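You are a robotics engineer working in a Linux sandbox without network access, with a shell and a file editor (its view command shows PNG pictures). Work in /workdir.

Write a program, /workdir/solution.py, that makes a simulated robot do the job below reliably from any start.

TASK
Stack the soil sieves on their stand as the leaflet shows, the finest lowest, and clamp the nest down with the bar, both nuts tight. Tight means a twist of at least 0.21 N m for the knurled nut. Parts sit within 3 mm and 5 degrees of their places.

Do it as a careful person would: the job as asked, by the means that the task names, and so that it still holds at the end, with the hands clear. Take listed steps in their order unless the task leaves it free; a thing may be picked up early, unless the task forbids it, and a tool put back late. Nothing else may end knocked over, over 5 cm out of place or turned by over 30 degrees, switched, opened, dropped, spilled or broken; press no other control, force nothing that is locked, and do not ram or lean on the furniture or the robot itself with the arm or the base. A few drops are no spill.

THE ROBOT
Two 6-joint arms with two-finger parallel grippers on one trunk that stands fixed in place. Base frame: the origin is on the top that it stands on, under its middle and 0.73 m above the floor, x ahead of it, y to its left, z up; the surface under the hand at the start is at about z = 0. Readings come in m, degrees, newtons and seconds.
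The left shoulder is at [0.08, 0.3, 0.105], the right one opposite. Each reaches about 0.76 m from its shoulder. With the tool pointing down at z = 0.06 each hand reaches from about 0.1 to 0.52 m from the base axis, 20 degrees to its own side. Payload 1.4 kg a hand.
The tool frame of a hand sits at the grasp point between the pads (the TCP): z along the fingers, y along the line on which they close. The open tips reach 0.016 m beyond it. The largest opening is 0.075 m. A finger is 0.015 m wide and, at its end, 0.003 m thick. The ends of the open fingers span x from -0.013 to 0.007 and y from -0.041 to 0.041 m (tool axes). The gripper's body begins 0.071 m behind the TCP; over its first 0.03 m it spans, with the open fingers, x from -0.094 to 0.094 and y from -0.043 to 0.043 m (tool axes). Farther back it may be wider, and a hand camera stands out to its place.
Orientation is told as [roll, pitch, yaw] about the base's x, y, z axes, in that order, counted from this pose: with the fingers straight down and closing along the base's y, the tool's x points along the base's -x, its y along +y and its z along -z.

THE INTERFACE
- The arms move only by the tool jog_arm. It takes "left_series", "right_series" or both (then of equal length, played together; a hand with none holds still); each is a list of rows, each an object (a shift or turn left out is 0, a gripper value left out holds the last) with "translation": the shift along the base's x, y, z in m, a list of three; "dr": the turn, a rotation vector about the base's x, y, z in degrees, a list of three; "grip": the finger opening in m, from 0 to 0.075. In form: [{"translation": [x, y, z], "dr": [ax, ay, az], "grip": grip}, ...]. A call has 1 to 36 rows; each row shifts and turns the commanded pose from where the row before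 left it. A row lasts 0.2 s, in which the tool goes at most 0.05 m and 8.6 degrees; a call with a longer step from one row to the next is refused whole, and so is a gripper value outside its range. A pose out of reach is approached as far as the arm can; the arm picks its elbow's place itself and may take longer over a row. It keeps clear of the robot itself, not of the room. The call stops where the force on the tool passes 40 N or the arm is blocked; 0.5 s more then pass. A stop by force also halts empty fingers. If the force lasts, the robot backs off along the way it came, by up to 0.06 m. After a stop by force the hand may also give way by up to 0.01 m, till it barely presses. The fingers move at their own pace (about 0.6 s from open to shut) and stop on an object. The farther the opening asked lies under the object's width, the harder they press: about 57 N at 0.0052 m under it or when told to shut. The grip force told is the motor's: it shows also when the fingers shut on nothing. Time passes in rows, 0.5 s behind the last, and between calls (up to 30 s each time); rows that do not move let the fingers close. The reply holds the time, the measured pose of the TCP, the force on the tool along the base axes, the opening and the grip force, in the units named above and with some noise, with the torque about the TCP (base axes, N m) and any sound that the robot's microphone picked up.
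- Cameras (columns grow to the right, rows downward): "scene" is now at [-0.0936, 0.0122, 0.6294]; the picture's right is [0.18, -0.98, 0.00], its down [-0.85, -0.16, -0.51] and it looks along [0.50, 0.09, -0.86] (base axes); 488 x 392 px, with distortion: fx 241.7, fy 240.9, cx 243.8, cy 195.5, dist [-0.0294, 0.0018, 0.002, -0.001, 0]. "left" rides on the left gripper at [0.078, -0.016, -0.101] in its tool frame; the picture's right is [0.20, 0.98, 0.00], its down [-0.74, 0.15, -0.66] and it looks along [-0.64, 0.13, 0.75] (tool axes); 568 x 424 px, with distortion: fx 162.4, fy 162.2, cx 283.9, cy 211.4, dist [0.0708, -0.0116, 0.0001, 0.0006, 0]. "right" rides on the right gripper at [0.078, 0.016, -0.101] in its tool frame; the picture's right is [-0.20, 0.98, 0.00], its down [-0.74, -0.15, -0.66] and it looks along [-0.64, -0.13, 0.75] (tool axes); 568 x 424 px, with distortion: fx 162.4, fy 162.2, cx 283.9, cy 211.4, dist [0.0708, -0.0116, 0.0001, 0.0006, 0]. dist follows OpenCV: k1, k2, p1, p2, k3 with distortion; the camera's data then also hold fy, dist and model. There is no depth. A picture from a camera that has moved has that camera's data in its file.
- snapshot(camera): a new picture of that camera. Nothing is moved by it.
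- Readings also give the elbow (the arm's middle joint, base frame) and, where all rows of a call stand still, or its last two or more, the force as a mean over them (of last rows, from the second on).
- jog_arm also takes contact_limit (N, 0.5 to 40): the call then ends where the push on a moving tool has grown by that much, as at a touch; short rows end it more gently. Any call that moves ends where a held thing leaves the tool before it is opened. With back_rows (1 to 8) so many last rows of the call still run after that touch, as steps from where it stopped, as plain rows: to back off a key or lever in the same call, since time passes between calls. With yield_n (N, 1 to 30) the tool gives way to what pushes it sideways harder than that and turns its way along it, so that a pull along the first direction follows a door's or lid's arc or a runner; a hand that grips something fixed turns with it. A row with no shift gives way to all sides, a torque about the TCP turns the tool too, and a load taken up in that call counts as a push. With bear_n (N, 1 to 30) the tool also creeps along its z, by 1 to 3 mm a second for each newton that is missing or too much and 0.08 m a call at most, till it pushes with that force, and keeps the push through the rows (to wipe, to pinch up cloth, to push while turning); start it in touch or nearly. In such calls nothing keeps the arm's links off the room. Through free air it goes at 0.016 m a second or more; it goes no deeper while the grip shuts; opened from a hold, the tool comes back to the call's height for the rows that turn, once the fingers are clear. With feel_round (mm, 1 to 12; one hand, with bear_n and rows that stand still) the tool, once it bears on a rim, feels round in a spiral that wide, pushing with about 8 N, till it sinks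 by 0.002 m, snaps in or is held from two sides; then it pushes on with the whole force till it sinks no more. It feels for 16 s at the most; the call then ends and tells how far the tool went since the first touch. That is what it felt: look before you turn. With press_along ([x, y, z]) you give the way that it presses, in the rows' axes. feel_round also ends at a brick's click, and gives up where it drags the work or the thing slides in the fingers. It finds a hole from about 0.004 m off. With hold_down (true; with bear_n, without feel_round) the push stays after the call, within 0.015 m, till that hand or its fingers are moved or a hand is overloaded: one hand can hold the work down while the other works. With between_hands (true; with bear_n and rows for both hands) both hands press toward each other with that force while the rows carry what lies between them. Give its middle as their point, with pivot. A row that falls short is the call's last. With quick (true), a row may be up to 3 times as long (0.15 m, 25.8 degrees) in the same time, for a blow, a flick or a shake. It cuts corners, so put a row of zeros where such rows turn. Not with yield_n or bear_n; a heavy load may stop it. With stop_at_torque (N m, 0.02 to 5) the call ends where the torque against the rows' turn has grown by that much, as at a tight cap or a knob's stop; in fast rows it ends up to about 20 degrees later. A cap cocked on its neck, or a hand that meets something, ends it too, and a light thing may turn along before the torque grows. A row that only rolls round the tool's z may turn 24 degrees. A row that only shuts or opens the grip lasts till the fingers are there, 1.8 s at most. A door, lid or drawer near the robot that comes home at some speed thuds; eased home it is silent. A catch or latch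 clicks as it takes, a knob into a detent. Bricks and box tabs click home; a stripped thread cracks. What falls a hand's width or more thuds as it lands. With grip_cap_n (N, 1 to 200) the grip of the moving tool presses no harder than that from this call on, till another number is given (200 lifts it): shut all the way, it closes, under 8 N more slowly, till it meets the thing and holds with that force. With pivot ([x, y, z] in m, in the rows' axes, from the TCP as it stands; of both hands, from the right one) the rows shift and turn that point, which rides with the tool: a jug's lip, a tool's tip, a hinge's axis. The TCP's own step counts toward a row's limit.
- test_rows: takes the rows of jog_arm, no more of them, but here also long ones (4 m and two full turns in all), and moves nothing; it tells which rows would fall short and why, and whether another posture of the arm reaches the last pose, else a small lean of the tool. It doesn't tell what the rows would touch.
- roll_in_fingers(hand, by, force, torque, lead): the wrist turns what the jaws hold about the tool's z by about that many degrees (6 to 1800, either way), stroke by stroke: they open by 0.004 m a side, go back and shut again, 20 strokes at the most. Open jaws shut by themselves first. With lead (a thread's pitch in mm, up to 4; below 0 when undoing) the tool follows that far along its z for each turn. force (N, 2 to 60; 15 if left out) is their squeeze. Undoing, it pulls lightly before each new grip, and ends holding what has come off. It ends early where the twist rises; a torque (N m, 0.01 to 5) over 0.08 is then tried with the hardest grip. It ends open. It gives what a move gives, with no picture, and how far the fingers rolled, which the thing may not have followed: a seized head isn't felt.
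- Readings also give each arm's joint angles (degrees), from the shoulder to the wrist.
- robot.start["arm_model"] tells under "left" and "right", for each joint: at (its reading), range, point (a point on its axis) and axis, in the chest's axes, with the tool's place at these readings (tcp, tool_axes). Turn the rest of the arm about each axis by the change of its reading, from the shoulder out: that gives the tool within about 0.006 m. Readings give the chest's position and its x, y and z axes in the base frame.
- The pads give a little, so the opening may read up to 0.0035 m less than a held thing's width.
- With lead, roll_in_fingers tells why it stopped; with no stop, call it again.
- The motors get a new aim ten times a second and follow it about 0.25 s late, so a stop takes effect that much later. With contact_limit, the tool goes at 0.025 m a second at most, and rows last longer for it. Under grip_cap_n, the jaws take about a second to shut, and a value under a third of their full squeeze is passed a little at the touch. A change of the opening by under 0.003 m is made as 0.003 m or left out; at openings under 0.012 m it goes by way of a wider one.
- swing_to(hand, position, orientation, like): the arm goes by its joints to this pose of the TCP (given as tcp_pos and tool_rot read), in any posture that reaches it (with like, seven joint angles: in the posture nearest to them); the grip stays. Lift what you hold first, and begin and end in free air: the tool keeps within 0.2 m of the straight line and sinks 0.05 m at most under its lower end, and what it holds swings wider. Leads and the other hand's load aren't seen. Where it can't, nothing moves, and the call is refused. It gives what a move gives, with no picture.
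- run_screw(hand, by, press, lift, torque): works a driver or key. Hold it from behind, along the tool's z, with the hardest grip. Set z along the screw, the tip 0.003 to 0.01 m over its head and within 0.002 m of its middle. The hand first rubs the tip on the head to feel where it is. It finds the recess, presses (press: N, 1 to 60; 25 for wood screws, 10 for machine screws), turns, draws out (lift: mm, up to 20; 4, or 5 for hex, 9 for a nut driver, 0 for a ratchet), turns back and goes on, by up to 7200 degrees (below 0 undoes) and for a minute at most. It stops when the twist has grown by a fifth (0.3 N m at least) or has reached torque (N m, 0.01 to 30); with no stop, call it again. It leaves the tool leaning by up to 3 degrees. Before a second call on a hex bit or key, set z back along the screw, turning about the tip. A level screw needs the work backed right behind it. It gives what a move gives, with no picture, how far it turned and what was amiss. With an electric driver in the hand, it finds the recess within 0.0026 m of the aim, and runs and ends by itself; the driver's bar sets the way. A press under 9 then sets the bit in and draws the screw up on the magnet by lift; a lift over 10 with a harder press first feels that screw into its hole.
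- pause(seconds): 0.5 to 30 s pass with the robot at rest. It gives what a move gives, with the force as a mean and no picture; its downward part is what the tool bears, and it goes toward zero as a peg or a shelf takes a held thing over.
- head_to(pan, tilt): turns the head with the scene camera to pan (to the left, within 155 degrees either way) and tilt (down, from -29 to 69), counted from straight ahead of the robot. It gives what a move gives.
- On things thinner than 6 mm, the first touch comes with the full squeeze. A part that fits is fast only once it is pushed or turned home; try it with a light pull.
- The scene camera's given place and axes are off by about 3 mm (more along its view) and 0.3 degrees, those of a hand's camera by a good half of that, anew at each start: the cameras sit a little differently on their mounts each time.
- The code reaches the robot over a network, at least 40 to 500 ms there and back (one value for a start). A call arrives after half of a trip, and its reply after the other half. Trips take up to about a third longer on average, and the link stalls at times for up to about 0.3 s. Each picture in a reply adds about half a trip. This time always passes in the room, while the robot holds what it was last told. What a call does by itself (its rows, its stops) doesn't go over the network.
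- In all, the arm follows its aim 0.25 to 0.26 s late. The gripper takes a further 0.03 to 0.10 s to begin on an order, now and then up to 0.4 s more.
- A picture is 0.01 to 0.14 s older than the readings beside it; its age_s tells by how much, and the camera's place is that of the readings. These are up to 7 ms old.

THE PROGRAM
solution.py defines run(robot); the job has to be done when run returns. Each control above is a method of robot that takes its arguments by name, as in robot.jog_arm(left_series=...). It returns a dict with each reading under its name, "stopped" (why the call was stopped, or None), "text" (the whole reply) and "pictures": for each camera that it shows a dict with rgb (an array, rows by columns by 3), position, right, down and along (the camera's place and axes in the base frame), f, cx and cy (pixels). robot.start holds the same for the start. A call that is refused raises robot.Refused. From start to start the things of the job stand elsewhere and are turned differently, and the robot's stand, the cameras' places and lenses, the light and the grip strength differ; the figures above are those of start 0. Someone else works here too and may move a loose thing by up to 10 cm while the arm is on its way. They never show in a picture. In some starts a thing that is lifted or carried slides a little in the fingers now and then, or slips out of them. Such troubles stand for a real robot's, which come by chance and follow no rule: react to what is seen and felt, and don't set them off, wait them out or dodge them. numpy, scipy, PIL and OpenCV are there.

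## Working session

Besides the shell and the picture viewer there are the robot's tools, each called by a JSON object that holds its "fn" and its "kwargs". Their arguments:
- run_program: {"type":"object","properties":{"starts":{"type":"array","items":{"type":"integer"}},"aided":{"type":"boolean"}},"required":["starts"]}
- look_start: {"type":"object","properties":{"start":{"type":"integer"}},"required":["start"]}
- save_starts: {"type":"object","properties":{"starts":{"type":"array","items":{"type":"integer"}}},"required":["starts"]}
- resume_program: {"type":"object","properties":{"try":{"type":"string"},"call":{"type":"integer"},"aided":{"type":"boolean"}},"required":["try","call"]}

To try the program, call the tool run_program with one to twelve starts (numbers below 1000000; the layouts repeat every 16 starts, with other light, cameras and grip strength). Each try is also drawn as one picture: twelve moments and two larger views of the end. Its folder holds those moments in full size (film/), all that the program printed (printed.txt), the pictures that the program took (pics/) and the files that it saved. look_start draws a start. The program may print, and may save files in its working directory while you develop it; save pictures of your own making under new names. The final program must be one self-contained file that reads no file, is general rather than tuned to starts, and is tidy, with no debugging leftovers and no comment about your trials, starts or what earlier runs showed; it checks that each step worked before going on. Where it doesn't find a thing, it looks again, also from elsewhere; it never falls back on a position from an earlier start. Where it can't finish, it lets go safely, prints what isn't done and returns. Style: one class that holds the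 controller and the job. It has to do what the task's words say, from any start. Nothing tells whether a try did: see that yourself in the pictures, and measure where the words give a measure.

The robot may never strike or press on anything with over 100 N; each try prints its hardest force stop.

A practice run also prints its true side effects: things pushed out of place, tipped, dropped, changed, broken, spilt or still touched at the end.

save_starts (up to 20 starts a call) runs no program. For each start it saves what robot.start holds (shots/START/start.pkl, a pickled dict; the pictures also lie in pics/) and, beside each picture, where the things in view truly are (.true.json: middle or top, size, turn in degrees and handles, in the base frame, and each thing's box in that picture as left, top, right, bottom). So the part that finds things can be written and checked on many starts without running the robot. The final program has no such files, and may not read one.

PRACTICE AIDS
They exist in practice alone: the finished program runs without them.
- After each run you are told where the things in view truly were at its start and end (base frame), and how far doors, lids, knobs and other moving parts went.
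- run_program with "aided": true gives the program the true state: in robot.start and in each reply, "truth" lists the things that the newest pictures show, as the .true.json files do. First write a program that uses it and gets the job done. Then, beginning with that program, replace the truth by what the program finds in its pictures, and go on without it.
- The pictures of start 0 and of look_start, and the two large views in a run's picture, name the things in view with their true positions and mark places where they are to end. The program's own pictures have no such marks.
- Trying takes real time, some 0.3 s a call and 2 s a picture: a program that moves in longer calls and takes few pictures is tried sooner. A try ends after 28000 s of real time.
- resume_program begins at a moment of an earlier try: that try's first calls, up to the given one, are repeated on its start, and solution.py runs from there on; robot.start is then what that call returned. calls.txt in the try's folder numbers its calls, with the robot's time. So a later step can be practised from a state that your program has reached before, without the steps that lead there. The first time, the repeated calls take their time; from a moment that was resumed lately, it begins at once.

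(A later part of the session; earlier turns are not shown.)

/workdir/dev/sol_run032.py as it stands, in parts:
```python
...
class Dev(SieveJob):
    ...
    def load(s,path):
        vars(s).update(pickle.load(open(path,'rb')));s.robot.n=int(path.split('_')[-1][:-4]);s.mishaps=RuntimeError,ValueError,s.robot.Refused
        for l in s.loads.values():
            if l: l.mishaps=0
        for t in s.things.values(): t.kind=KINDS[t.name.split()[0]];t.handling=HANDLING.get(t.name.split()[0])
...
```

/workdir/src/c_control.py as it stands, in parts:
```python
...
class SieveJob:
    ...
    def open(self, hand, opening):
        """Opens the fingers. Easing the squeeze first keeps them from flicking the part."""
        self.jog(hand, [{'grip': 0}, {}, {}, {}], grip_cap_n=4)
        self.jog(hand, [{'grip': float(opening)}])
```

```bash
cd /workdir && sed -n 261,500p src/c_control.py
```

```text
        q = self.posture(hand, cameras @ inv(self.mount(hand)))
        q = q[self.leeway(hand, q) > 5]
        room = self.clearance(hand, q)
        if not len(q) or room.max() < .025:
            return None
        novelty = np.min([norm(q - other, axis=1) for other in unlike] + [np.full(len(q), 70)], 0)
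        return q[np.argmax(np.minimum(room, .06) * 2000 + novelty)]

    def look_at(self, hand, target, span, unlike=()):
        q = self.viewpoint(hand, np.array(target, float), span, unlike)
        if q is None:
            return None
        self.travel(hand, q)
        return self.look(hand)

    def find(self, thing):
        """Searches for a thing: close by at the likely places that the scene camera shows, on the stand, and
        at last all over the table with the hands' cameras."""
        self.lose(thing)
        for pan in (0, 35, -35):
            self.park_both()
            self.turn_head(pan)
            places = self.candidates(self.look('scene'), thing, np.zeros(2), 2, [thing.kind.upright])
            if any(self.inspect(thing, *place[:2], .08) for _, place in places[:3]):
                return
            if pan == 0 and thing.fallen and self.find_on_stand(thing):
                return
        for side, (x, y) in product((-1, 1), ((.45, .05), (.2, .1), (.55, .3), (.35, .35), (.45, .55), (.2, .5))):
            if self.inspect(thing, x, y * side, .25) and self.inspect(thing, *self.state[thing.slots[:2]], .08):
                return
        self.lose(thing)
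        raise RuntimeError(f'the {thing.name} is not to be found')

    def inspect(self, thing, x, y, reach):
        """Looks for a thing round a point of the table with the nearer hand that can."""
        self.state[thing.slots[:2]] = x, y
        for hand in sorted(SIDE, key=lambda hand: -y * SIDE[hand]):
            self.park(OTHER[hand])
            view = self.look_at(hand, (x, y, 0), .12 + .8 * reach + thing.kind.size)
            if view:
                return self.seek(view, thing, reach)
        return False

    def find_on_stand(self, part):
        """Looks whether a part has fallen onto its seat."""
        for hand in SIDE:
            self.park(OTHER[hand])
            view = self.look_at(hand, self.seat(part)[:3, 3], .2)
            if view:
                self.sight(view, self.stand)
                self.assume(part, (part.rod * ROD_OFFSET, 0, part.handling.seat + .004, 0, 0, 0), .012, True)
                if self.sight(view, part):
                    return True
                self.lose(part)
        return False

    def turn_head(self, pan):
        if norm(np.subtract(self.now['head pan, tilt'], (pan, 56))) > 1:
            self.now = self.robot.head_to(pan=pan, tilt=56)

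    def watch(self, view):
        """Finds how the held part lies in the fingers, and tells whether it is there, or None if the picture
        can't tell. Once it has been seen there, it can only slide and swing between the pads."""
        load, to_camera = self.loads[view.camera], inv(self.mount(view.camera))
        axes = np.kron(np.eye(2), to_camera[:3, :3])
        axes[:3, 3:] = np.cross(to_camera[:3, :3].T, load.pose[:3, 3] - to_camera[:3, 3]).T
        across, skew = (.0001, .002) if load.seen else (.0012, .02)
        fits = []
        for slide, swing in ((.001, .02), (.004, .12), (.012, .3)):
            slip = axes @ np.diag(np.square([slide, across, slide, skew, swing, skew])) @ axes.T
            if found := fit(view, load.thing.kind.faces, load.pose, slip, self.bodies(view, [load.thing])):
                fits.append(found)
                if found.score > .55 and found.surprise < 6:
                    break
        if not fits:
            return None
        found = max(fits, key=lambda found: found.score - .01 * found.surprise)
        if found.score < .47 or found.surprise > 16:
            return False
        if found.surprise > 1 or found is not fits[0] or not load.seen:
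            load.pose, load.seen = found.pose, True
        return True

    # ---------------------------------------------------------------------------------------- moving

    def leeway(self, hand, q):
        return np.minimum(leeway(self.as_read(hand, q)), leeway(q) + 2)

    def solids(self, touching=()):
        """What stands in the way. Of things that may be touched, only the stand's rods count."""
        solids = []
        for thing in self.standing():
            first = 2 * any(thing is other for other in touching)
            solids += [(self.pose(thing) @ pose, size) for pose, size in thing.kind.solids[first:]]
        sides = [self.state[thing.slots[1]] for thing in self.standing()]
        walls = [slab((-1, max([.46] + sides) + .13, 0), (1, 2, 1)), slab((-1, -2, 0), (1, min([-.46] + sides) - .16, 1))]
        return solids + FIXTURES + walls + ([] if touching else [TABLE_TOP])

    def clearance(self, hand, q, opening=None, touching=()):
        """The room around the arm and its load at each of the joint angles q. If the fingers are to be touching
        some things, they may come up to these and to the table; the load is left out and the other arm parked."""
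        fingers, body = hand_spheres(hand, self.opening(hand) if opening is None else opening)
        if self.loads[hand] and not touching:
            fingers = np.vstack([fingers, placed_spheres(self.hold(hand), cover(self.loads[hand].thing.kind.solids))])
        tool, other = self.tool(hand, q), OTHER[hand]
        body = np.concatenate([placed_spheres(tool, body), arm_spheres(self.shoulder(hand), q)[..., 3:, :]], -2)
        theirs = PARKED if touching else self.joints(other)
        knots = [*arm_spheres(self.shoulder(other), theirs)[::2, :3], *carry(self.tool(other, theirs), [(0, 0, -.04), (0, 0, -.13)])]
        other_arm = [(shift(*centre), np.array([.09, .09])) for centre in knots]
        return np.minimum(distance(body, self.solids() + other_arm),
                          distance(placed_spheres(tool, fingers), self.solids(touching) + other_arm))

    def route(self, hand, goal, opening):
        """A short and roomy path of joint angles to the goal, over waypoints whose legs are checked as needed."""
        def strain(q, room):
            tipped = lean(self.tool(hand, q) @ self.hold(hand)) if self.loads[hand] else 0
            height = self.tool(hand, q)[:, 2, 3] - .08
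            awkward = np.where(height < 0, height / .02, height / .08 * bool(self.loads[hand]))
            return 1 + (np.maximum(.03 - room, 0) / .008) ** 2 + awkward ** 2 + (tipped / 12) ** 2

        def shortest(nodes, neighbours):
            lengths = norm((nodes[:, None] - nodes) * (7, 7, 5, 3, 3, 2), axis=2) / 1000
            near = lengths.argsort().argsort() <= neighbours
            strains = strain(nodes, self.clearance(hand, nodes, opening))
            costs, checked = np.where(near | near.T, lengths * np.sqrt(np.outer(strains, strains)) + .02, np.inf), set()
            while len(checked) < 1000:
                total, previous = dijkstra(costs, indices=0, return_predecessors=True)
                if np.isinf(total[-1]):
                    break
                path = [len(nodes) - 1]
                while path[0]:
                    path.insert(0, previous[path[0]])
                legs = set(zip(path, path[1:])) - checked
                if not legs:
                    return nodes[path]
                for i, j in legs:
                    q = np.linspace(nodes[i], nodes[j], int(lengths[i, j] / .012) + 3)
                    room = self.clearance(hand, q, opening)
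                    costs[i, j] = lengths[i, j] * strain(q, room).mean() + .02 if room.min() > least else np.inf
                checked |= legs
            raise RuntimeError(f'there is no free way for the {hand} hand')

        start = self.joints(hand)
        ends = np.array([start, goal])
        least = min(.005, self.clearance(hand, ends, opening).min() - .002)
        bearing, out, up = np.array(list(product(np.radians(range(0, 360, 30)), (.06, .13), (.005, .05)))).T
        escapes = np.vstack([shift(out * np.cos(bearing), out * np.sin(bearing), up), shift(z=[.02, .05, .1])])
        mixed = self.tool(hand, start + self.random.random((300, 1)) * (goal - start))
        mixed = shift(*self.random.uniform((-.17, -.15, 0), (.1, .15, .2), (300, 3)).T) @ mixed
        nodes = self.posture(hand, np.vstack([mixed, *(escapes @ end for end in self.tool(hand, ends))]))
        nodes = nodes[self.leeway(hand, nodes) > 2]
        nodes = nodes[self.clearance(hand, nodes, opening) > .008]
        return shortest(shortest(np.vstack([start, nodes, goal]), 30), len(nodes))

    def jog(self, hand, rows, **options):
        """Plays rows, and tells why they were stopped, if they were."""
        for first in range(0, len(rows), 36):
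            self.now = self.robot.jog_arm(**{f'{hand}_series': rows[first:first + 36]}, **options)
            why = self.now['stopped'] or next((text for key, text in self.now.items() if 'out of reach' in key), None)
            if why:
                self.aims[hand] = self.reading(hand)
                return why
        return None

    def follow(self, hand, path, grip=None, **options):
        """Leads the tool through a path of true joint angles. Half of what the soft joints left undone of the
        last move is made up for; the rest is friction, which comes and goes."""
        if np.isnan(path).any():
            raise RuntimeError(f'the way is out of the {hand} arm\'s reach')
        poses, rows = [between(self.reading(hand), self.aims[hand], 2)[1], *forward(SHOULDER[hand], self.as_read(hand, path))], []
        for step in map(gap, poses[1:], poses):
            count = int(max(norm(step[:3]) / .048, np.degrees(norm(step[3:])) / 8.4)) + 1
            rows += [{'translation': (step[:3] / count).tolist(), 'dr': np.degrees(step[3:] / count).tolist()}] * count
        if grip is not None:
            rows[0]['grip'] = grip
        self.aims[hand] = poses[-1]
        return self.jog(hand, rows + [{}], **options)

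    def travel(self, hand, goal, grip=None):
        """Goes to the true joint angles of the goal, round whatever is in the way."""
        corners = self.route(hand, goal, max(grip or 0, self.opening(hand)))
        fine = np.vstack([np.linspace(a, b, 61)[1:] for a, b in zip(corners, corners[1:])])
        poses = self.tool(hand, np.vstack([corners[0], fine]))
        steps = np.array([gap(b, a) for a, b in zip(poses, poses[1:])])
        pace = np.clip(.012 + .4 * self.clearance(hand, fine), .012, .035)
        clock = np.cumsum(np.maximum(norm(steps[:, :3], axis=1) / pace, np.degrees(norm(steps[:, 3:], axis=1)) / (200 * pace)))
        ticks = np.linspace(0, clock[-1], int(clock[-1]) + 2)[1:]
        if why := self.follow(hand, np.array([np.interp(ticks, clock, angles) for angles in fine.T]).T, grip):
            raise RuntimeError(f'the {hand} arm was stopped: {why}')

    def park(self, hand):
        if abs(self.joints(hand) - PARKED).max() > 12:
            self.travel(hand, PARKED)

    def park_both(self):
        for hand in SIDE:
            self.park(hand)

    def move(self, hand, goal, pace=.008, **options):
        """Takes the tool straight to a true pose, and tells why it was stopped, if it was."""
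        step = gap(goal, self.tool(hand))
        count = int(max(norm(step[:3]) / pace, np.degrees(norm(step[3:])) / 5)) + 1
        path = self.posture(hand, between(self.tool(hand), goal, count)[1:])
        if self.leeway(hand, path).min() < -2:
            raise RuntimeError(f'the place is out of the {hand} arm\'s reach')
        return self.follow(hand, path, **options)

    def reach(self, hand, goal, within):
        """Moves to a true pose, again if it takes that to get there."""
        for _ in range(3):
            miss = gap(goal, self.tool(hand))
            if max(norm(miss[:3]), .06 * norm(miss[3:])) > within and (why := self.move(hand, goal)):
                raise RuntimeError(f'the {hand} arm was stopped: {why}')

    def rise(self, hand, height, **options):
        """Lifts the tool out of touch. Where the arm can't go so high, the tool leans more or rises less."""
        for share, tilt in product((1, .75, .5, .25), (0, 5, 10)):
            goal = shift(z=share * height) @ self.tool(hand) @ turn(Y, -tilt)
            if self.leeway(hand, self.posture(hand, goal)) > 0:
                return self.move(hand, goal, **options)
        return None

    def close(self, hand):
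        self.jog(hand, [{'grip': 0}], grip_cap_n=200)

    def open(self, hand, opening):
        """Opens the fingers. Easing the squeeze first keeps them from flicking the part."""
        self.jog(hand, [{'grip': 0}, {}, {}, {}], grip_cap_n=4)
        self.jog(hand, [{'grip': float(opening)}])
```

```bash
cd /workdir && cat src/d_job.py src/e_run.py
```

```text
    # -------------------------------------------------------------------------------------- planning

    def seat(self, part):
        """The true pose that a part is to take on the stand."""
        return self.pose(self.stand) @ shift(part.rod * ROD_OFFSET, 0, part.handling.seat)

    def grips(self, part):
        """The tool's poses in a part's frame that hold it from above."""
        return [shift(-.005, aside, part.handling.height) @ pointing(0, tilt)
                for tilt in range(20, 50, 4) for aside in {part.handling.aside, -part.handling.aside}]

    def stance(self, hand, part, place, grip, rise, touching):
        """The merit of the best way to turn a grip round a part at a place, and the tool's pose for that.
        The merit is below zero if there is no way."""
        tools = place @ turn(Z, np.array([0, 180]) if part.name == 'bar' else np.arange(0, 360, 6)) @ grip
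        if part in self.nuts and 8 < lean(place) < 172:
            tools = tools[np.argsort(abs(tools[:, 2, 1]))[:2]]
        low, high = self.posture(hand, tools), self.posture(hand, shift(z=rise) @ tools)
        free = np.minimum(self.leeway(hand, low), self.leeway(hand, high))
        if free.max() < 1:
            return -1, None
        tools, low, high, free = (values[free >= 1] for values in (tools, low, high, free))
        room = self.clearance(hand, np.array([low, high]), part.handling.opening, touching).min(0)
        awkward = abs(low[:, 4:]).sum(1) / 1000 + np.maximum(75 - low[:, 2], 0) / 100 + abs(lean(grip) - 152) / 200
        merit = np.where(room > .002, 2 + np.minimum(free, 10) / 10 + np.minimum(room, .02) / .02 - awkward, -1)
        return merit.max(), tools[merit.argmax()]

    def stance_to_take(self, hand, part, grip):
        return self.stance(hand, part, self.pose(part), grip, HOVER, [part])

    def stance_to_fit(self, hand, part, grip):
        if not 10 < tilt_of(grip) < 55:
            return -1, None
        return self.stance(hand, part, self.seat(part), grip, part.handling.depth + .012, [self.stand, *self.nest()])

    def choose(self, part):
        """The hand and the grip that serve best to take a part and to fit it, or else just to take it."""
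        plans, toppled = [], part in self.nuts and lean(self.pose(part)) > 60
        for hand, grip in product(SIDE, ALL_ROUND_A_NUT if toppled else self.grips(part)):
            take = self.stance_to_take(hand, part, grip)[0]
            if take > 0 and toppled:
                plans.append((take / 3 - norm(righting(grip, True), 1) / 10, hand, grip))
            elif take > 0:
                plans.append((max(min(take, self.stance_to_fit(hand, part, grip)[0]), take / 100), hand, grip))
        return max(plans, key=lambda plan: plan[0], default=(-1, None, None))

    def choose_rod(self, nut):
        """Gives a nut the free rod that leaves the best plans for both nuts."""
        other, = (each for each in self.nuts if each is not nut)
        if other.mounted:
            nut.rod = -other.rod
            return
        merits = {}
        for rod in (-1, 1):
            nut.rod, other.rod = rod, -rod
            merits[rod] = sum(self.choose(each)[0] for each in self.nuts if each.known)
        nut.rod = max(merits, key=merits.get)

    def arc(self, hand, place, grip):
        """The longest clockwise sweep that a grip can make round a nut at a place, as a list of turns."""
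        turns = np.arange(0, -720, -7.5)
        low, high = (self.posture(hand, place @ shift(z=rise) @ turn(Z, turns) @ grip) for rise in (-.007, .016))
        good = np.minimum(self.leeway(hand, low), self.leeway(hand, high)) > 2
        if good.any():
            good[good] = self.clearance(hand, low[good], HANDLING['nut'].opening, [self.stand, *self.nest()]) > .006
        return max(np.split(turns, np.flatnonzero(~good)), key=len)[1:22]

    # --------------------------------------------------------------------------------------- the job

    def survey(self):
        """Finds the things, and learns each arm's errors from a few looks at the stand."""
        self.park_both()
        for pan in (0, 30, -30):
            if unknown := [thing for thing in self.things.values() if not thing.known]:
                self.turn_head(pan)
                view = self.look('scene')
                for thing in unknown:
                    self.seek(view, thing, 2)
        if not self.stand.known:
            self.find(self.stand)
        for hand in SIDE:
            visited, sightings = [], 0
            for span in (.36, .3, .26, .24, .24, .3, .26, .24):
                view = sightings < 5 and self.look_at(hand, self.pose(self.stand)[:3, 3] + (0, 0, .05), span, visited)
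                if view:
                    visited.append(view.q)
                    if self.sight(view, self.stand):
                        sightings += 1
                        self.review(view, .4, [self.stand])
            self.park(hand)
        for part in self.stack + self.nuts:
            if not part.known:
                self.find(part)
        self.surveyed = True

    def approach(self, hand, part, tool):
        """Brings the open fingers down round a part, and sees on the way that it is still there."""
        grasp = inv(self.pose(part)) @ tool
        self.travel(hand, self.posture(hand, shift(z=HOVER) @ tool), part.handling.opening)
        for rise in (HOVER, .027, 0):
            goal = shift(z=rise) @ self.pose(part) @ grasp
            if rise:
                self.reach(hand, goal, .002)
            else:
                self.move(hand, goal, .003, contact_limit=20)
            view = self.look(hand)
            if part.mounted:
                self.check_stand(view)
            if not (self.confirm if rise == HOVER else self.sight)(view, part):
                part.fallen |= part.mounted
                if part.mounted or not self.seek(view, part, .14):
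                    self.lose(part)
                raise RuntimeError(f'the {part.name} was not where it had been')
            if rise == HOVER:
                self.review(view, .25, [part])
        goal = self.pose(part) @ grasp
        if gap(self.tool(hand), goal)[2] < .008:
            self.reach(hand, goal, .0015)
        if gap(self.tool(hand), goal)[2] > .004:
            raise RuntimeError(f'the fingers met something over the {part.name}')

    def take(self, hand, part, grip):
        """Picks a part up and makes sure that it hangs in the fingers."""
        self.approach(hand, part, self.stance_to_take(hand, part, grip)[1])
        pose = inv(self.tool(hand) @ self.mount(hand)) @ self.pose(part)
        self.close(hand)
        if not self.gripping(hand) or abs(self.opening(hand) - part.handling.width) > .002:
            self.open(hand, part.handling.opening)
            raise RuntimeError(f'the fingers did not close cleanly on the {part.name}')
        self.loads[hand] = Rec(thing=part, pose=pose, seen=False, mishaps=0)
        self.lose(part)
        self.rise(hand, HOVER)
        self.check_load(self.look(hand))

    def check_load(self, view):
        """Makes sure that the held part has not left the fingers, and tells whether the picture shows it."""
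        seen = self.gripping(view.camera) and self.watch(view)
        if seen is False:
            raise RuntimeError(f'the {self.loads[view.camera].thing.name} is not seen in the fingers')
        return seen

    def let_go(self, hand, opening, height):
        """Opens the fingers, rises, and looks at what they have left."""
        self.open(hand, opening)
        self.loads[hand] = None
        self.rise(hand, height)
        return self.look(hand)

    def release(self, hand):
        """Lets go of the held part on its seat, and makes sure that it sits there."""
        part = self.loads[hand].thing
        there = inv(self.pose(self.stand)) @ self.tool(hand) @ self.hold(hand)
        self.assume(part, (*there[:2, 3], part.handling.seat, 0, 0, 0), .002, True)
        view = self.let_go(hand, part.handling.opening, .027)
        self.sight(view, self.stand)
        if not self.sight(view, part):
            self.lose(part)
            part.fallen = True
            raise RuntimeError(f'the {part.name} did not stay where it was put')
        if not self.accept(part):
            raise RuntimeError(f'the {part.name} does not sit right')

    def accept(self, part):
        """Counts a mounted part as seated if it has been seen to sit flat in its place."""
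        x, y, z = self.state[part.slots[:3]]
        off = inv(self.seat(part)) @ self.pose(part)
        part.seated = norm(off[:2, 3]) < .0028 and abs(off[2, 3]) < .002 and lean(off) < (8 if part.rod else 2.5)
        if part.seated:
            part.fallen = False
            self.assume(part, (x, y, z if part.rod else part.handling.seat, 0, 0, 0), .0003, True)
            self.covariance[part.slots[2], part.slots[2]] += .001 ** 2 * bool(part.rod)
        return part.seated

    def observe(self, hand):
        """Looks at the held part and at the stand with what is on it; tells whether the part shows."""
        view = self.look(hand)
        seen = self.check_load(view)
        self.check_stand(view)
        return seen

    def lower(self, hand, place, rise, pace=.002, **options):
        """Brings the held part to some height over a place on the stand, and measures its gap to that place."""
        part = self.loads[hand].thing
        self.move(hand, shift(z=rise) @ self.seat(part) @ place @ inv(self.hold(hand)), pace, **options)
        self.observe(hand)
        return gap(self.tool(hand) @ self.hold(hand), self.seat(part) @ place)

    def hover(self, hand, part, place):
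        """Brings the held part over its seat, and tells whether it shows there."""
        above = shift(z=part.handling.depth + .012) @ self.seat(part) @ place
        self.travel(hand, self.posture(hand, above @ inv(self.hold(hand))))
        return self.observe(hand)

    def enter(self, hand, part, place):
        """Lines the held part up on the way down and dips it into its seat; again if it does not go in."""
        depth = part.handling.depth
        for _ in range(4):
            for above in (.008, .004, .003, .002):
                miss = self.lower(hand, place, depth + above)
                if above < .005 and norm(miss[:2]) + ROD_OFFSET * abs(miss[5]) * (part.name == 'bar') < .0013:
                    break
            if norm(miss[:2]) < .0025 and self.lower(hand, place, depth - .004, .001)[2] < depth - .002:
                return
        raise RuntimeError(f'the {part.name} does not go into its seat')

    def sink(self, hand, part, place):
        """Lowers the held part right down, in the middle of its play. Where it catches, small circles ease it."""
        for tolerance in (.0009, .001, .0012, .0015, .002):
            miss = self.lower(hand, place, .001, contact_limit=12)
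            if miss[2] > .003:
                angles = np.arange(25) * np.pi / 4
                coil = shift(.0025 * np.cos(angles), .0025 * np.sin(angles), np.linspace(.004, -.004, 25))
                self.follow(hand, self.posture(hand, coil @ self.tool(hand)))
            elif norm(miss[:2]) < tolerance:
                return
        raise RuntimeError(f'the {part.name} does not go right down')

    def fit_part(self, hand, part, tool):
        """Sets the held pan, sieve, lid or bar into its seat."""
        yaw = heading(inv(self.seat(part)) @ tool @ self.hold(hand))
        place = turn(Z, 180 * round(yaw / 180) if part.name == 'bar' else yaw)
        self.hover(hand, part, place)
        self.enter(hand, part, place)
        self.sink(hand, part, place)
        self.release(hand)

    def fit_nut(self, hand, nut, tool):
        """Sets the held nut on its rod, from a side on which it shows against what is behind, and starts its thread."""
        turns = self.arc(hand, self.seat(nut), inv(self.hold(hand)))
        if not len(turns):
            turns = [heading(inv(self.seat(nut)) @ tool @ self.hold(hand))]
        while not self.hover(hand, nut, turn(Z, turns[0])) and len(turns) > 6:
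            turns = turns[4:]
        self.enter(hand, nut, turn(Z, turns[0]))
        self.follow(hand, self.posture(hand, self.seat(nut) @ turn(Z, turns) @ inv(self.hold(hand))), stop_at_torque=TWIST)
        self.sight(self.look(hand), self.stand)
        self.release(hand)

    def free_spot(self, hand, part, held, settled):
        """A free place for a part that is held in one pose and will settle in another: if possible a place
        from where a hand can take it to its seat or, if it is a nut on its side, set it upright."""
        grip, others, body = inv(self.hold(hand)), self.solids([part]), cover(part.kind.solids)
        plans = sorted(product(SIDE, self.grips(part)), key=lambda plan: -self.stance_to_fit(plan[0], part, plan[1])[0])[:4]
        if lean(settled) > 60:
            plans = list(product(SIDE, UPENDING))
        best, tool = 0, None
        for x, y, yaw in self.random.uniform((.12, -.4, 0), (.5, .4, 360), (500, 3)):
            place = shift(x, y) @ turn(Z, yaw)
            if distance(placed_spheres(place @ held, body), others) > .02:
                merit, pose = self.stance(hand, part, place @ held, grip, HOVER, [part])
                if merit > best:
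                    onward = max(self.stance(taker, part, place @ settled, regrip, HOVER, [part])[0] for taker, regrip in plans)
                    merit = max(min(merit, onward), merit / 100)
                best, tool = max((best, tool), (merit, pose), key=lambda pair: pair[0])
        if tool is None:
            raise RuntimeError(f'there is no room to lay the {part.name} down')
        return tool @ inv(grip)

    def lay_down(self, hand):
        """Puts the held part on the table, as nearly upright as the grip allows."""
        part, grip = self.loads[hand].thing, inv(self.hold(hand))
        rest, left = righting(grip, part in self.nuts)
        place = self.free_spot(hand, part, resting(part.kind, grip, rest + left), resting(part.kind, grip, rest))
        self.travel(hand, self.posture(hand, shift(z=HOVER) @ place @ grip))
        view = self.look(hand)
        self.watch(view)
        self.review(view, .3)
        if distance(placed_spheres(place, cover(part.kind.solids)), self.solids([part])) < .01:
            raise RuntimeError(f'the spot for the {part.name} is taken')
        self.move(hand, place @ inv(self.hold(hand)), .003, contact_limit=20)
        self.state[part.slots[:2]], part.fallen = place[:2, 3], bool(lean(place) > 1)
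        if not self.seek(self.let_go(hand, part.handling.opening, HOVER), part, .06):
            part.fallen = True

    def install(self, part):
        """Takes a part to its seat, by way of the table if no one grip will do."""
        for _ in range(5):
            hand = next((hand for hand, load in self.loads.items() if load), None)
            if hand is None:
                self.park_both()
                self.turn_head(0)
                self.review(self.look('scene'))
                if not part.known:
                    self.find(part)
                    self.park_both()
                if part.mounted and self.accept(part):
                    return
                if part in self.nuts and not part.mounted:
                    self.choose_rod(part)
                _, hand, grip = self.choose(part)
                if hand is None:
                    self.pull_nearer(part)
                    continue
                self.take(hand, part, grip)
            merit, tool = self.stance_to_fit(hand, part, inv(self.hold(hand)))
            if merit > 0 and self.loads[hand].mishaps < 3:
                return (self.fit_nut if part in self.nuts else self.fit_part)(hand, part, tool)
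            self.lay_down(hand)
        raise RuntimeError(f'no grip takes the {part.name} to its seat')

    def pinch_plan(self, bar):
        """The hand and the tool's pose that best pinch the bar anywhere along its length, askew if need be."""
        plans = []
        for hand, along, skew, grip in product(SIDE, np.linspace(-.08, .08, 5), range(-36, 37, 12), self.grips(bar)):
            merit, tool = self.stance_to_take(hand, bar, shift(along) @ turn(Z, skew) @ grip)
            if merit > 0:
                plans.append((merit - abs(skew) / 20 - 8 * abs(along), hand, tool))
        return plans and max(plans, key=lambda plan: plan[0])[1:]

    def pull_nearer(self, part):
        """Slides the bar over the table to where it can be gripped squarely."""
        plan = part.name == 'bar' and self.pinch_plan(part)
        if not plan:
            self.lose(part)
            raise RuntimeError(f'the {part.name} is out of reach')
        hand, tool = plan
        self.approach(hand, part, tool)
        grip, start = inv(self.pose(part)) @ self.tool(hand), self.pose(part)
        others, body = self.solids([part]), cover(part.kind.solids)
        best, goal = 0, None
        for x, y, yaw in self.random.uniform((-.1, -.1, -50), (.1, .1, 50), (300, 3)):
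            way = between(start, shift(x, y) @ start @ turn(Z, yaw), 8)
            room = distance(placed_spheres(way, body), others)
            if room.min() > min(room[0] - .002, .025) and self.leeway(hand, self.posture(hand, way @ grip)).min() > 0:
                merit = max(self.stance(hand, part, way[-1], regrip, HOVER, [part])[0] for regrip in self.grips(part)[2::2])
                best, goal = max((best, goal), (merit, way[-1]), key=lambda pair: pair[0])
        if goal is None:
            raise RuntimeError('there is no room to pull the bar nearer')
        self.close(hand)
        self.move(hand, shift(z=.002) @ goal @ grip, .006)
        self.assume(part, (*goal[:2, 3], 0, heading(goal), 0, 0), .01)
        if not self.seek(self.let_go(hand, .075, HOVER), part, .06):
            self.lose(part)

    def screw(self, nut, floor):
        """Turns a nut clockwise, stroke by stroke, until its foot is down at floor or it is tight."""
        plans = [(hand, grip, self.arc(hand, self.seat(nut), grip)) for hand in SIDE for grip in self.grips(nut)]
        hand, grip, turns = max(plans, key=lambda plan: len(plan[2]) - abs(lean(plan[1]) - 152) / 8)
        if len(turns) < 4:
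            raise RuntimeError(f'there is no room to turn the {nut.name}')
        self.park(OTHER[hand])
        self.approach(hand, nut, self.pose(nut) @ turn(Z, turns[len(turns) // 2]) @ grip)
        height = nut.slots[2]

        def turned():
            return turns[0] + (heading(inv(self.pose(nut)) @ self.tool(hand) @ inv(grip)) - turns[0] + 270) % 360 - 270

        def sweep(end, pace, sink=0.0, **options):
            yaw, drop = np.linspace((turned(), 0), (end, sink), int(abs(end - turned()) / pace) + 2)[1:].T
            return self.follow(hand, self.posture(hand, self.pose(nut) @ shift(z=-drop) @ turn(Z, yaw) @ grip), **options)

        total, stops = 0, 0
        while stops < 2 and (left := (self.state[height] - floor) / PITCH * 360) > 30:
            sweep(turns[0], 8)
            view = self.look(hand)
            self.check_stand(view)
            if self.sight(view, nut) is False:
                nut.fallen = True
                self.lose(nut)
                raise RuntimeError(f'the {nut.name} is not seen on its rod')
            self.close(hand)
            if self.opening(hand) < .025 or total > 3600:
                raise RuntimeError(f'the {nut.name} does not run down')
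            pace = 4 if self.state[height] < BAR_TOP + .001 else 8
            why = sweep(max(turns[-1], turns[0] - left), pace, .001, stop_at_torque=TWIST)
            stroke = max(turns[0] - turned(), 10)
            self.state[height] -= PITCH * stroke / 360
            self.covariance[height, height] += .0002 ** 2
            self.open(hand, nut.handling.opening)
            total += stroke
            stops = (stops if stroke < 25 else 0) + 1 if why and 'torque' in why else 0
        self.rise(hand, .027)
        if self.state[height] > BAR_TOP + .002:
            raise RuntimeError(f'the {nut.name} sticks on its rod')
        if total > 45:
            for each in self.nuts:
                each.tight = False
        nut.down, nut.tight = True, stops == 2

    def recover(self):
        """After a mishap, finds out what the hands still hold and raises them into free air."""
        for hand in SIDE:
            if self.loads[hand] and not self.gripping(hand):
                self.loads[hand].thing.fallen, self.loads[hand] = True, None
            if not self.loads[hand] and self.gripping(hand):
                self.open(hand, min(self.opening(hand) + .022, .075))
            if self.clearance(hand, self.joints(hand)) < .01:
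                stuck = self.rise(hand, .035, contact_limit=15)
                if stuck and self.loads[hand] and self.loads[hand].thing in self.nuts:
                    self.release(hand)
            if self.loads[hand]:
                self.loads[hand].mishaps += 1
                self.watch(self.look(hand))
        self.review(self.look('scene'))

    def withdraw(self, hand):
        """Puts down what a hand still holds, if need be right where it is, and takes the hand out of the way."""
        with suppress(*self.mishaps):
            if self.loads[hand]:
                self.lay_down(hand)
        with suppress(*self.mishaps):
            if load := self.loads[hand]:
                drop = (self.tool(hand) @ self.hold(hand))[2, 3]
                self.jog(hand, [{'translation': [0, 0, -drop / 30]}] * 30, contact_limit=12)
                self.let_go(hand, load.thing.handling.opening, HOVER)
        with suppress(*self.mishaps):
            self.park(hand)

    def remaining(self):
        """The steps still to be done, in their order: what each is called, its method and its arguments."""
        steps = [('find the parts', self.survey)] * (not self.surveyed)
        steps += [(f'fit the {part.name}', self.install, part) for part in self.stack if not part.seated]
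        for nut, floor in zip(self.nuts, (BAR_TOP + .0006, 0)):
            steps += [(f'put on {nut.name}', self.install, nut)] * (not nut.seated)
            steps += [(f'run down {nut.name}', self.screw, nut, floor)] * (not nut.down)
        return steps + [(f'tighten {nut.name}', self.screw, nut, 0) for nut in self.nuts if not nut.tight]

    def work(self):
        """Does step after step, and tries again what goes wrong."""
        tries, mishap = Counter(), False
        while (steps := self.remaining()) and tries[steps[0][0]] < 10:
            title, method, *arguments = steps[0]
            tries[title] += 1
            try:
                if mishap:
                    mishap = False
                    self.recover()
                method(*arguments)
            except self.mishaps as error:
                print(f'Could not {title} yet: {error}.')
                mishap = True
        for hand in sorted(SIDE, key=lambda hand: not self.loads[hand]):
            self.withdraw(hand)
        print('Not done: ' + ', '.join(step[0] for step in steps) if steps else 'The nest is stacked and clamped.')


def run(robot):
    SieveJob(robot).work()
```

```bash
cd /workdir && ls runs | tail -30; cat dev/cen.py; cat dev/tail.py; cat dev/s1.py; cat dev/brief.py
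```

```text
027_start33
027_start34
027_start35
027_start36
027_start37
027_start38
027_start39
027_start40
027_start42
027_start46
027_start47
028_start38
029_start38
030_start33
031_start48
031_start49
031_start53
031_start59
032_start64
032_start65
032_start66
032_start67
032_start68
032_start69
032_start70
032_start71
032_start72
032_start73
032_start74
032_start75
# cen.py run : offsets before and after release, along the closing axis towards the grip, and across (mm)
exec(open('/workdir/dev/lib.py').read())
import re
R={}
for d in sorted(glob.glob('/workdir/runs/%03d_start*'%int(sys.argv[1]))):
    txt=open(d+'/out.txt').read();D=pickle.load(open(d+'/log.pkl','rb'));yaw=float(re.search(r'\nstand True \[[^\]]*\] (\S+)',txt)[1]);S=turn(Z,yaw)[:2,:2];miss=None
    for l in txt.split('\n'):
        if m:=re.match(r'   MISS at \S+ \[([^\]]*)\]',l): miss=np.array(m[1].split(),float)
        if m:=re.match(r'  #(\d+) jog_ (\w)',l): n,h=int(m[1]),{'l':'left','r':'right'}[m[2]]
        if m:=re.match(r'  @\d+ \w watch .*\] \[([^\]]*)\] lean',l): hold=np.array(m[1].split(),float)
        if (m:=re.match(r'   SEAT (\w+) \[([^\]]*)\]',l)):
            T=tcp_of(D['log'][n][2],h);y=T[:2,1]*(-np.sign(hold[1]) if abs(hold[1])>20 else 1);x=T[:2,2]/norm(T[:2,2]);B=np.array([y,x])
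            R.setdefault(m[1],[]).append(np.r_[B@miss[:2],miss[2],B@S@np.array(m[2].split(),float)[:2]])
for k,v in R.items(): v=np.array(v);print('%-7s'%k,'mean',v.mean(0).round(1),'sd',v.std(0).round(1),'change',(v[:,3:]-v[:,:2]).mean(0).round(1),(v[:,3:]-v[:,:2]).std(0).round(1))

# ================= development wrapper
import sys,pickle,time,traceback
np.set_printoptions(precision=4,suppress=True,linewidth=170)
class Proxy:
    def __init__(s,r): s.r=r;s.start=r.start;s.Refused=r.Refused;s.log=[('start',{},r.start)];s.truth={};s.n=0;s.note(r.start)
    def note(s,o):
        for t in o.get('truth',[]): s.truth.setdefault(t['name'],[]).append(t)
    def __getattr__(s,name):
        def f(**k):
            o=getattr(s.r,name)(**k);s.n+=1;s.log.append((name,k,o));s.note(o)
            if name!='snapshot':
                h='left' if 'left_series' in k or k.get('hand')=='left' else 'right'
                ex=[(a,b) for a,b in o.items() if 'of reach' in a or 'sound' in a or 'feel' in a]
                print('  #%d %s %s %d t%.1f'%(s.n,name[:4],h[0],len(k.get(h+'_series',[])),o['time_s']),o[h+'_tcp_pos'],'F',o[h+'_force'],'T',o[h+'_torque'],'w',o[h+'_gripper_width'],o[h+'_finger_force'],(o['stopped'] or '')[:70],ex or '',{a:b for a,b in k.items() if 'series' not in a} or '')
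            return o
        return f
FITS=[]
_fit=fit
def fit(view,faces,guess,cov,others=()):
    f=_fit(view,faces,guess,cov,others);e=f and outline(view,faces,f.pose,others)
    FITS.append(dict(n=view.n,f=f and vars(f),guess=guess,px=e and e.pixels,cov=cov));return f
class Dev(SieveJob):
    def look(s,c):
        v=super().look(c);v.n=s.robot.n;s.robot.log[-1][2]['hidden']=np.packbits(v.hidden);s.robot.log[-1][2]['last']=s.now;return v
    def tell(s,tag,v,name,r):
        F=FITS[-1];F['name']=tag+' '+name;f=F['f'];F['eye']=s.eye(v)
        print('  @%d %s %s %s %s'%(v.n,v.camera[0],tag,name,r),f and 'sc %.2f ev %d su %.1f d %s'%(f['score'],f['evidence'],f['surprise'],(gap(f['pose'],F['guess'])*([1e3]*3+[57.3]*3)).round(1)),end=' ')
    def sight(s,v,t):
        r=super().sight(v,t)
        if r is not None: s.tell('sight',v,t.name,r);print(s.state[t.slots].round(4).tolist()[:4+2*(t.fallen or t.mounted)])
        return r
    def seek(s,v,t,r):
        k=len(FITS);o=super().seek(v,t,r);print('  seek @%d'%v.n,t.name,o,['%.2f'%F['f']['score'] for F in FITS[k:] if F['f']]);return o
    def watch(s,v):
        k=len(FITS);r=super().watch(v);FITS[k:]=sorted(FITS[k:],key=lambda F:F['f']['score']-.01*F['f']['surprise'] if F['f'] else -9);s.tell('watch',v,s.loads[v.camera].thing.name,r);H=s.hold(v.camera);print((H[:3,3]*1e3).round(1),'lean %.1f'%lean(s.tool(v.camera)@H));return r
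    def route(s,h,g,o):
        t=time.time();p=super().route(h,g,o);print('  route',h,len(p),'%.1fs'%(time.time()-t),'room %.3f'%min(s.clearance(h,np.linspace(a,b,30)).min() for a,b in zip(p,p[1:])));return p
    def choose(s,t):
        t0=time.time();r=super().choose(t);print('CHOOSE',t.name,t.rod,'%.2f'%r[0],r[1],r[1] and ('tilt %.0f'%(180-lean(r[2])),r[2][:3,3]),'%.1fs'%(time.time()-t0));return r
    def lower(s,h,place,rise,*a,**k):
        m=super().lower(h,place,rise,*a,**k);print('   MISS at %.0f:'%(rise*1e3),(m*([1e3]*3+[57.3]*3)).round(1));return m
    def accept(s,part):
        off=inv(s.seat(part))@s.pose(part);print('   SEAT',part.name,(off[:3,3]*1e3).round(1),lean(off).round(1));return super().accept(part)
    def open(s,h,o):
        if not s.loads[h]: print('   STROKE',[s.state[n.slots[2]].round(4) for n in s.nuts if n.mounted],[(b['centre'],b['yaw']) for b in s.robot.truth.get('knurled nut',[])[-2:] if b['centre'][2]>.1])
        super().open(h,o)
    def recover(s): s.mark('failed');s.robot.failed=True;super().recover()
    def remaining(s):
        r=super().remaining();t=r[0][0] if r else 'end'
        if t!=getattr(s.robot,'__dict__').get('title'): s.mark('next '+t);s.robot.title=t
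        if r and r[0][0]==getattr(s,'until',0): raise KeyboardInterrupt
        return r
    def mark(s,tag):
        if tag=='failed' and s.robot.truth: print('   ALL',[(t['name'][:6],t['centre'],t['tilt']) for t in s.robot.snapshot(camera='scene').get('truth',[]) if t['name'][:7] not in('soil ba','sieve l') or 'lid' in t['name']])
        d={k:v for k,v in vars(s).items() if k not in('robot','mishaps')};pickle.dump(d,open('ck_%d.pkl'%s.robot.n,'wb'));print('== MARK',tag,s.robot.n,'real %.0f'%(time.time()-T0),[(v[-1]['centre'],v[-1]['tilt']) for k,v in s.robot.truth.items() if tag.split()[-1] in k or 'stand' in k]);sys.stdout.flush()
    def load(s,path):
        vars(s).update(pickle.load(open(path,'rb')));s.robot.n=int(path.split('_')[-1][:-4]);s.mishaps=RuntimeError,ValueError,s.robot.Refused
        for l in s.loads.values():
            if l: l.mishaps=0
        for t in s.things.values(): t.kind=KINDS[t.name.split()[0]];t.handling=HANDLING.get(t.name.split()[0])
    def report(s):
        sd=np.sqrt(np.diag(s.covariance))
        for h in SIDE: x=s.state[SLOTS[h]];print(h,x[:6].round(1),x[12:18].round(1),(x[18:21]*1e3).round(1),'base',(x[24:]*1e3).round(1),'sd',sd[SLOTS[h]][:6].round(1),(sd[SLOTS[h]][18:21]*1e3).round(1))
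        for t in s.things.values(): print(t.name,t.known,s.pose(t)[:3,3],'%.1f'%heading(s.pose(t)),sd[t.slots])
def run(robot):
    global T0
    T0=time.time();out=sys.stdout;sys.stdout=open('out.txt','w');p=Proxy(robot)
    try:
        j=Dev.__new__(Dev);j.robot=p;j.until=None
        try: script(j,p)
        except KeyboardInterrupt: pass
        except Exception: print(traceback.format_exc());print(traceback.format_exc()[-600:],file=out)
        j.report()
    finally:
        pickle.dump(dict(log=p.log,fits=FITS,n0=p.n-len(p.log)+1),open('log.pkl','wb'));sys.stdout.close();sys.stdout=out;print('real %.0f s, %d calls'%(time.time()-T0,p.n))
def script(j,p):
    j.__init__(p);j.work()
# brief.py run [start] : mishaps, false sightings, slides and seats of each try
import sys,re,glob,numpy as np
for d in sorted(glob.glob('/workdir/runs/%03d_start%s'%(int(sys.argv[1]),(sys.argv[2:]or['*'])[0]))):
    out=[];f=[];n=0;seat=[];prev=None;strokes=0
    for l in open(d+'/out.txt'):
        l=l.rstrip();m=re.match(r'  [#@](\d+) ',l);n=int(m[1]) if m else n
        if m:=re.match(r'  (@\d+ \w \w+ .*?) (False|None) (sc \S+ ev \S+ su \S+)?',l): f.append(m[1]+' '+(m[3] or 'None'))
        elif m:=re.match(r'  @\d+ \w watch (\w+(?: \d)?) True sc (\S+) ev \S+ su \S+ d \[([^\]]*)\]',l):
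            p=np.array(m[3].split(),float)
            if np.linalg.norm(p[:3])>4 or np.linalg.norm(p[3:])>9: out.append('slide %s @%d %.0fmm %.0fdeg'%(m[1],n,np.linalg.norm(p[:3]),np.linalg.norm(p[3:])))
        elif m:=re.match(r'   SEAT (\w+(?: \d)?) \[([^\]]*)\] (\S+)',l): p=np.array(m[2].split(),float);seat.append('%s%.1f'%(m[1][0],np.hypot(*p[:2])))
        elif 'Could not' in l: out.append('#%d %s'%(n,l[10:125]))
        elif 'sound' in l: out.append('#%d %s'%(n,l[l.index('sound'):][:50]))
        elif re.search('Not done|Traceback|Error',l): out.append(l[:100])
        strokes+='STROKE' in l
    print('##',d[18:],' '.join(seat),'strokes',strokes)
    if f: print('   false x%d:'%len(f),' | '.join(f[:4]))
    for o in out[:12]: print('   !',o)
```

```bash
cd /workdir && ls runs/032_start64 | head -30; python3 dev/cen.py 32; python3 dev/cen.py 27; python3 - <<'E'
import json,glob,collections
C=collections.Counter()
for f in glob.glob('shots/*/pics/*scene*.true.json'):
    d=json.load(open(f))
    L=d if isinstance(d,list) else d.get('things',d)
    for t in L: C[t['name']]+=1
print(C)
E
```

```text
calls.txt
ck_0.pkl
ck_105.pkl
ck_135.pkl
ck_163.pkl
ck_190.pkl
ck_225.pkl
ck_250.pkl
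ck_26.pkl
ck_403.pkl
ck_431.pkl
ck_51.pkl
ck_561.pkl
ck_593.pkl
ck_613.pkl
ck_78.pkl
film
film.png
log.pkl
out.txt
pics
printed.txt
solution.py
pan     mean [-0.3  0.2  0.9  1.  -0.8] sd [0.3 0.4 0.6 0.6 0.5] change [ 1.3 -1. ] [0.7 0.6]
blue    mean [-0.1 -0.2  1.2  0.   0.4] sd [0.4 0.4 0.5 0.5 0.7] change [0.1 0.5] [0.3 0.7]
green   mean [0.1 0.1 0.9 0.3 0.1] sd [0.5 0.4 0.4 0.6 0.7] change [0.2 0.1] [0.5 0.8]
yellow  mean [0.2 0.1 1.  0.5 0.7] sd [0.5 0.4 0.4 0.5 0.5] change [0.3 0.6] [0.4 0.5]
red     mean [ 0.1 -0.1  1.1  0.1  0.5] sd [0.4 0.4 0.4 0.4 0.5] change [0.1 0.6] [0.3 0.4]
lid     mean [0.  0.3 1.1 0.1 0.8] sd [0.3 0.3 0.4 0.5 0.6] change [0.1 0.5] [0.5 0.6]
bar     mean [-0.1 -0.2  0.9  0.1 -0.2] sd [0.4 0.6 0.5 0.8 0.4] change [ 0.2 -0. ] [0.8 0.7]
pan     mean [-0.   0.3  1.4  1.1 -0.8] sd [0.4 0.4 0.6 0.7 0.7] change [ 1.1 -1. ] [0.7 0.8]
blue    mean [0.1 0.1 1.  0.3 0.4] sd [0.4 0.4 0.8 0.5 0.7] change [0.2 0.3] [0.4 0.6]
green   mean [0.1 0.1 0.7 0.4 0.2] sd [0.4 0.7 0.5 0.7 0.9] change [0.3 0.1] [0.4 0.6]
yellow  mean [-0.1  0.2  0.9 -0.   0.2] sd [0.4 0.3 0.6 0.5 0.4] change [0.1 0.1] [0.5 0.3]
red     mean [ 0.1  0.1  1.   0.4 -0.1] sd [0.3 0.3 0.4 0.8 1. ] change [ 0.4 -0.3] [0.8 1. ]
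lid     mean [ 0.1  0.3  1.  -0.2  0.7] sd [0.5 0.4 0.5 0.7 0.8] change [-0.3  0.4] [0.7 0.6]
bar     mean [ 0.1 -0.2  1.1  0.1 -0.5] sd [0.3 0.4 0.4 0.4 0.7] change [-0.1 -0.3] [0.5 0.8]
Counter({'knurled nut': 60, 'sieve stand': 32, 'sieve pan': 32, 'blue sieve': 32, 'green sieve': 32, 'yellow sieve': 32, 'red sieve': 32, 'sieve lid': 32, 'clamp bar': 32, 'soil bag packet': 32, 'sieve leaflet': 32})
```

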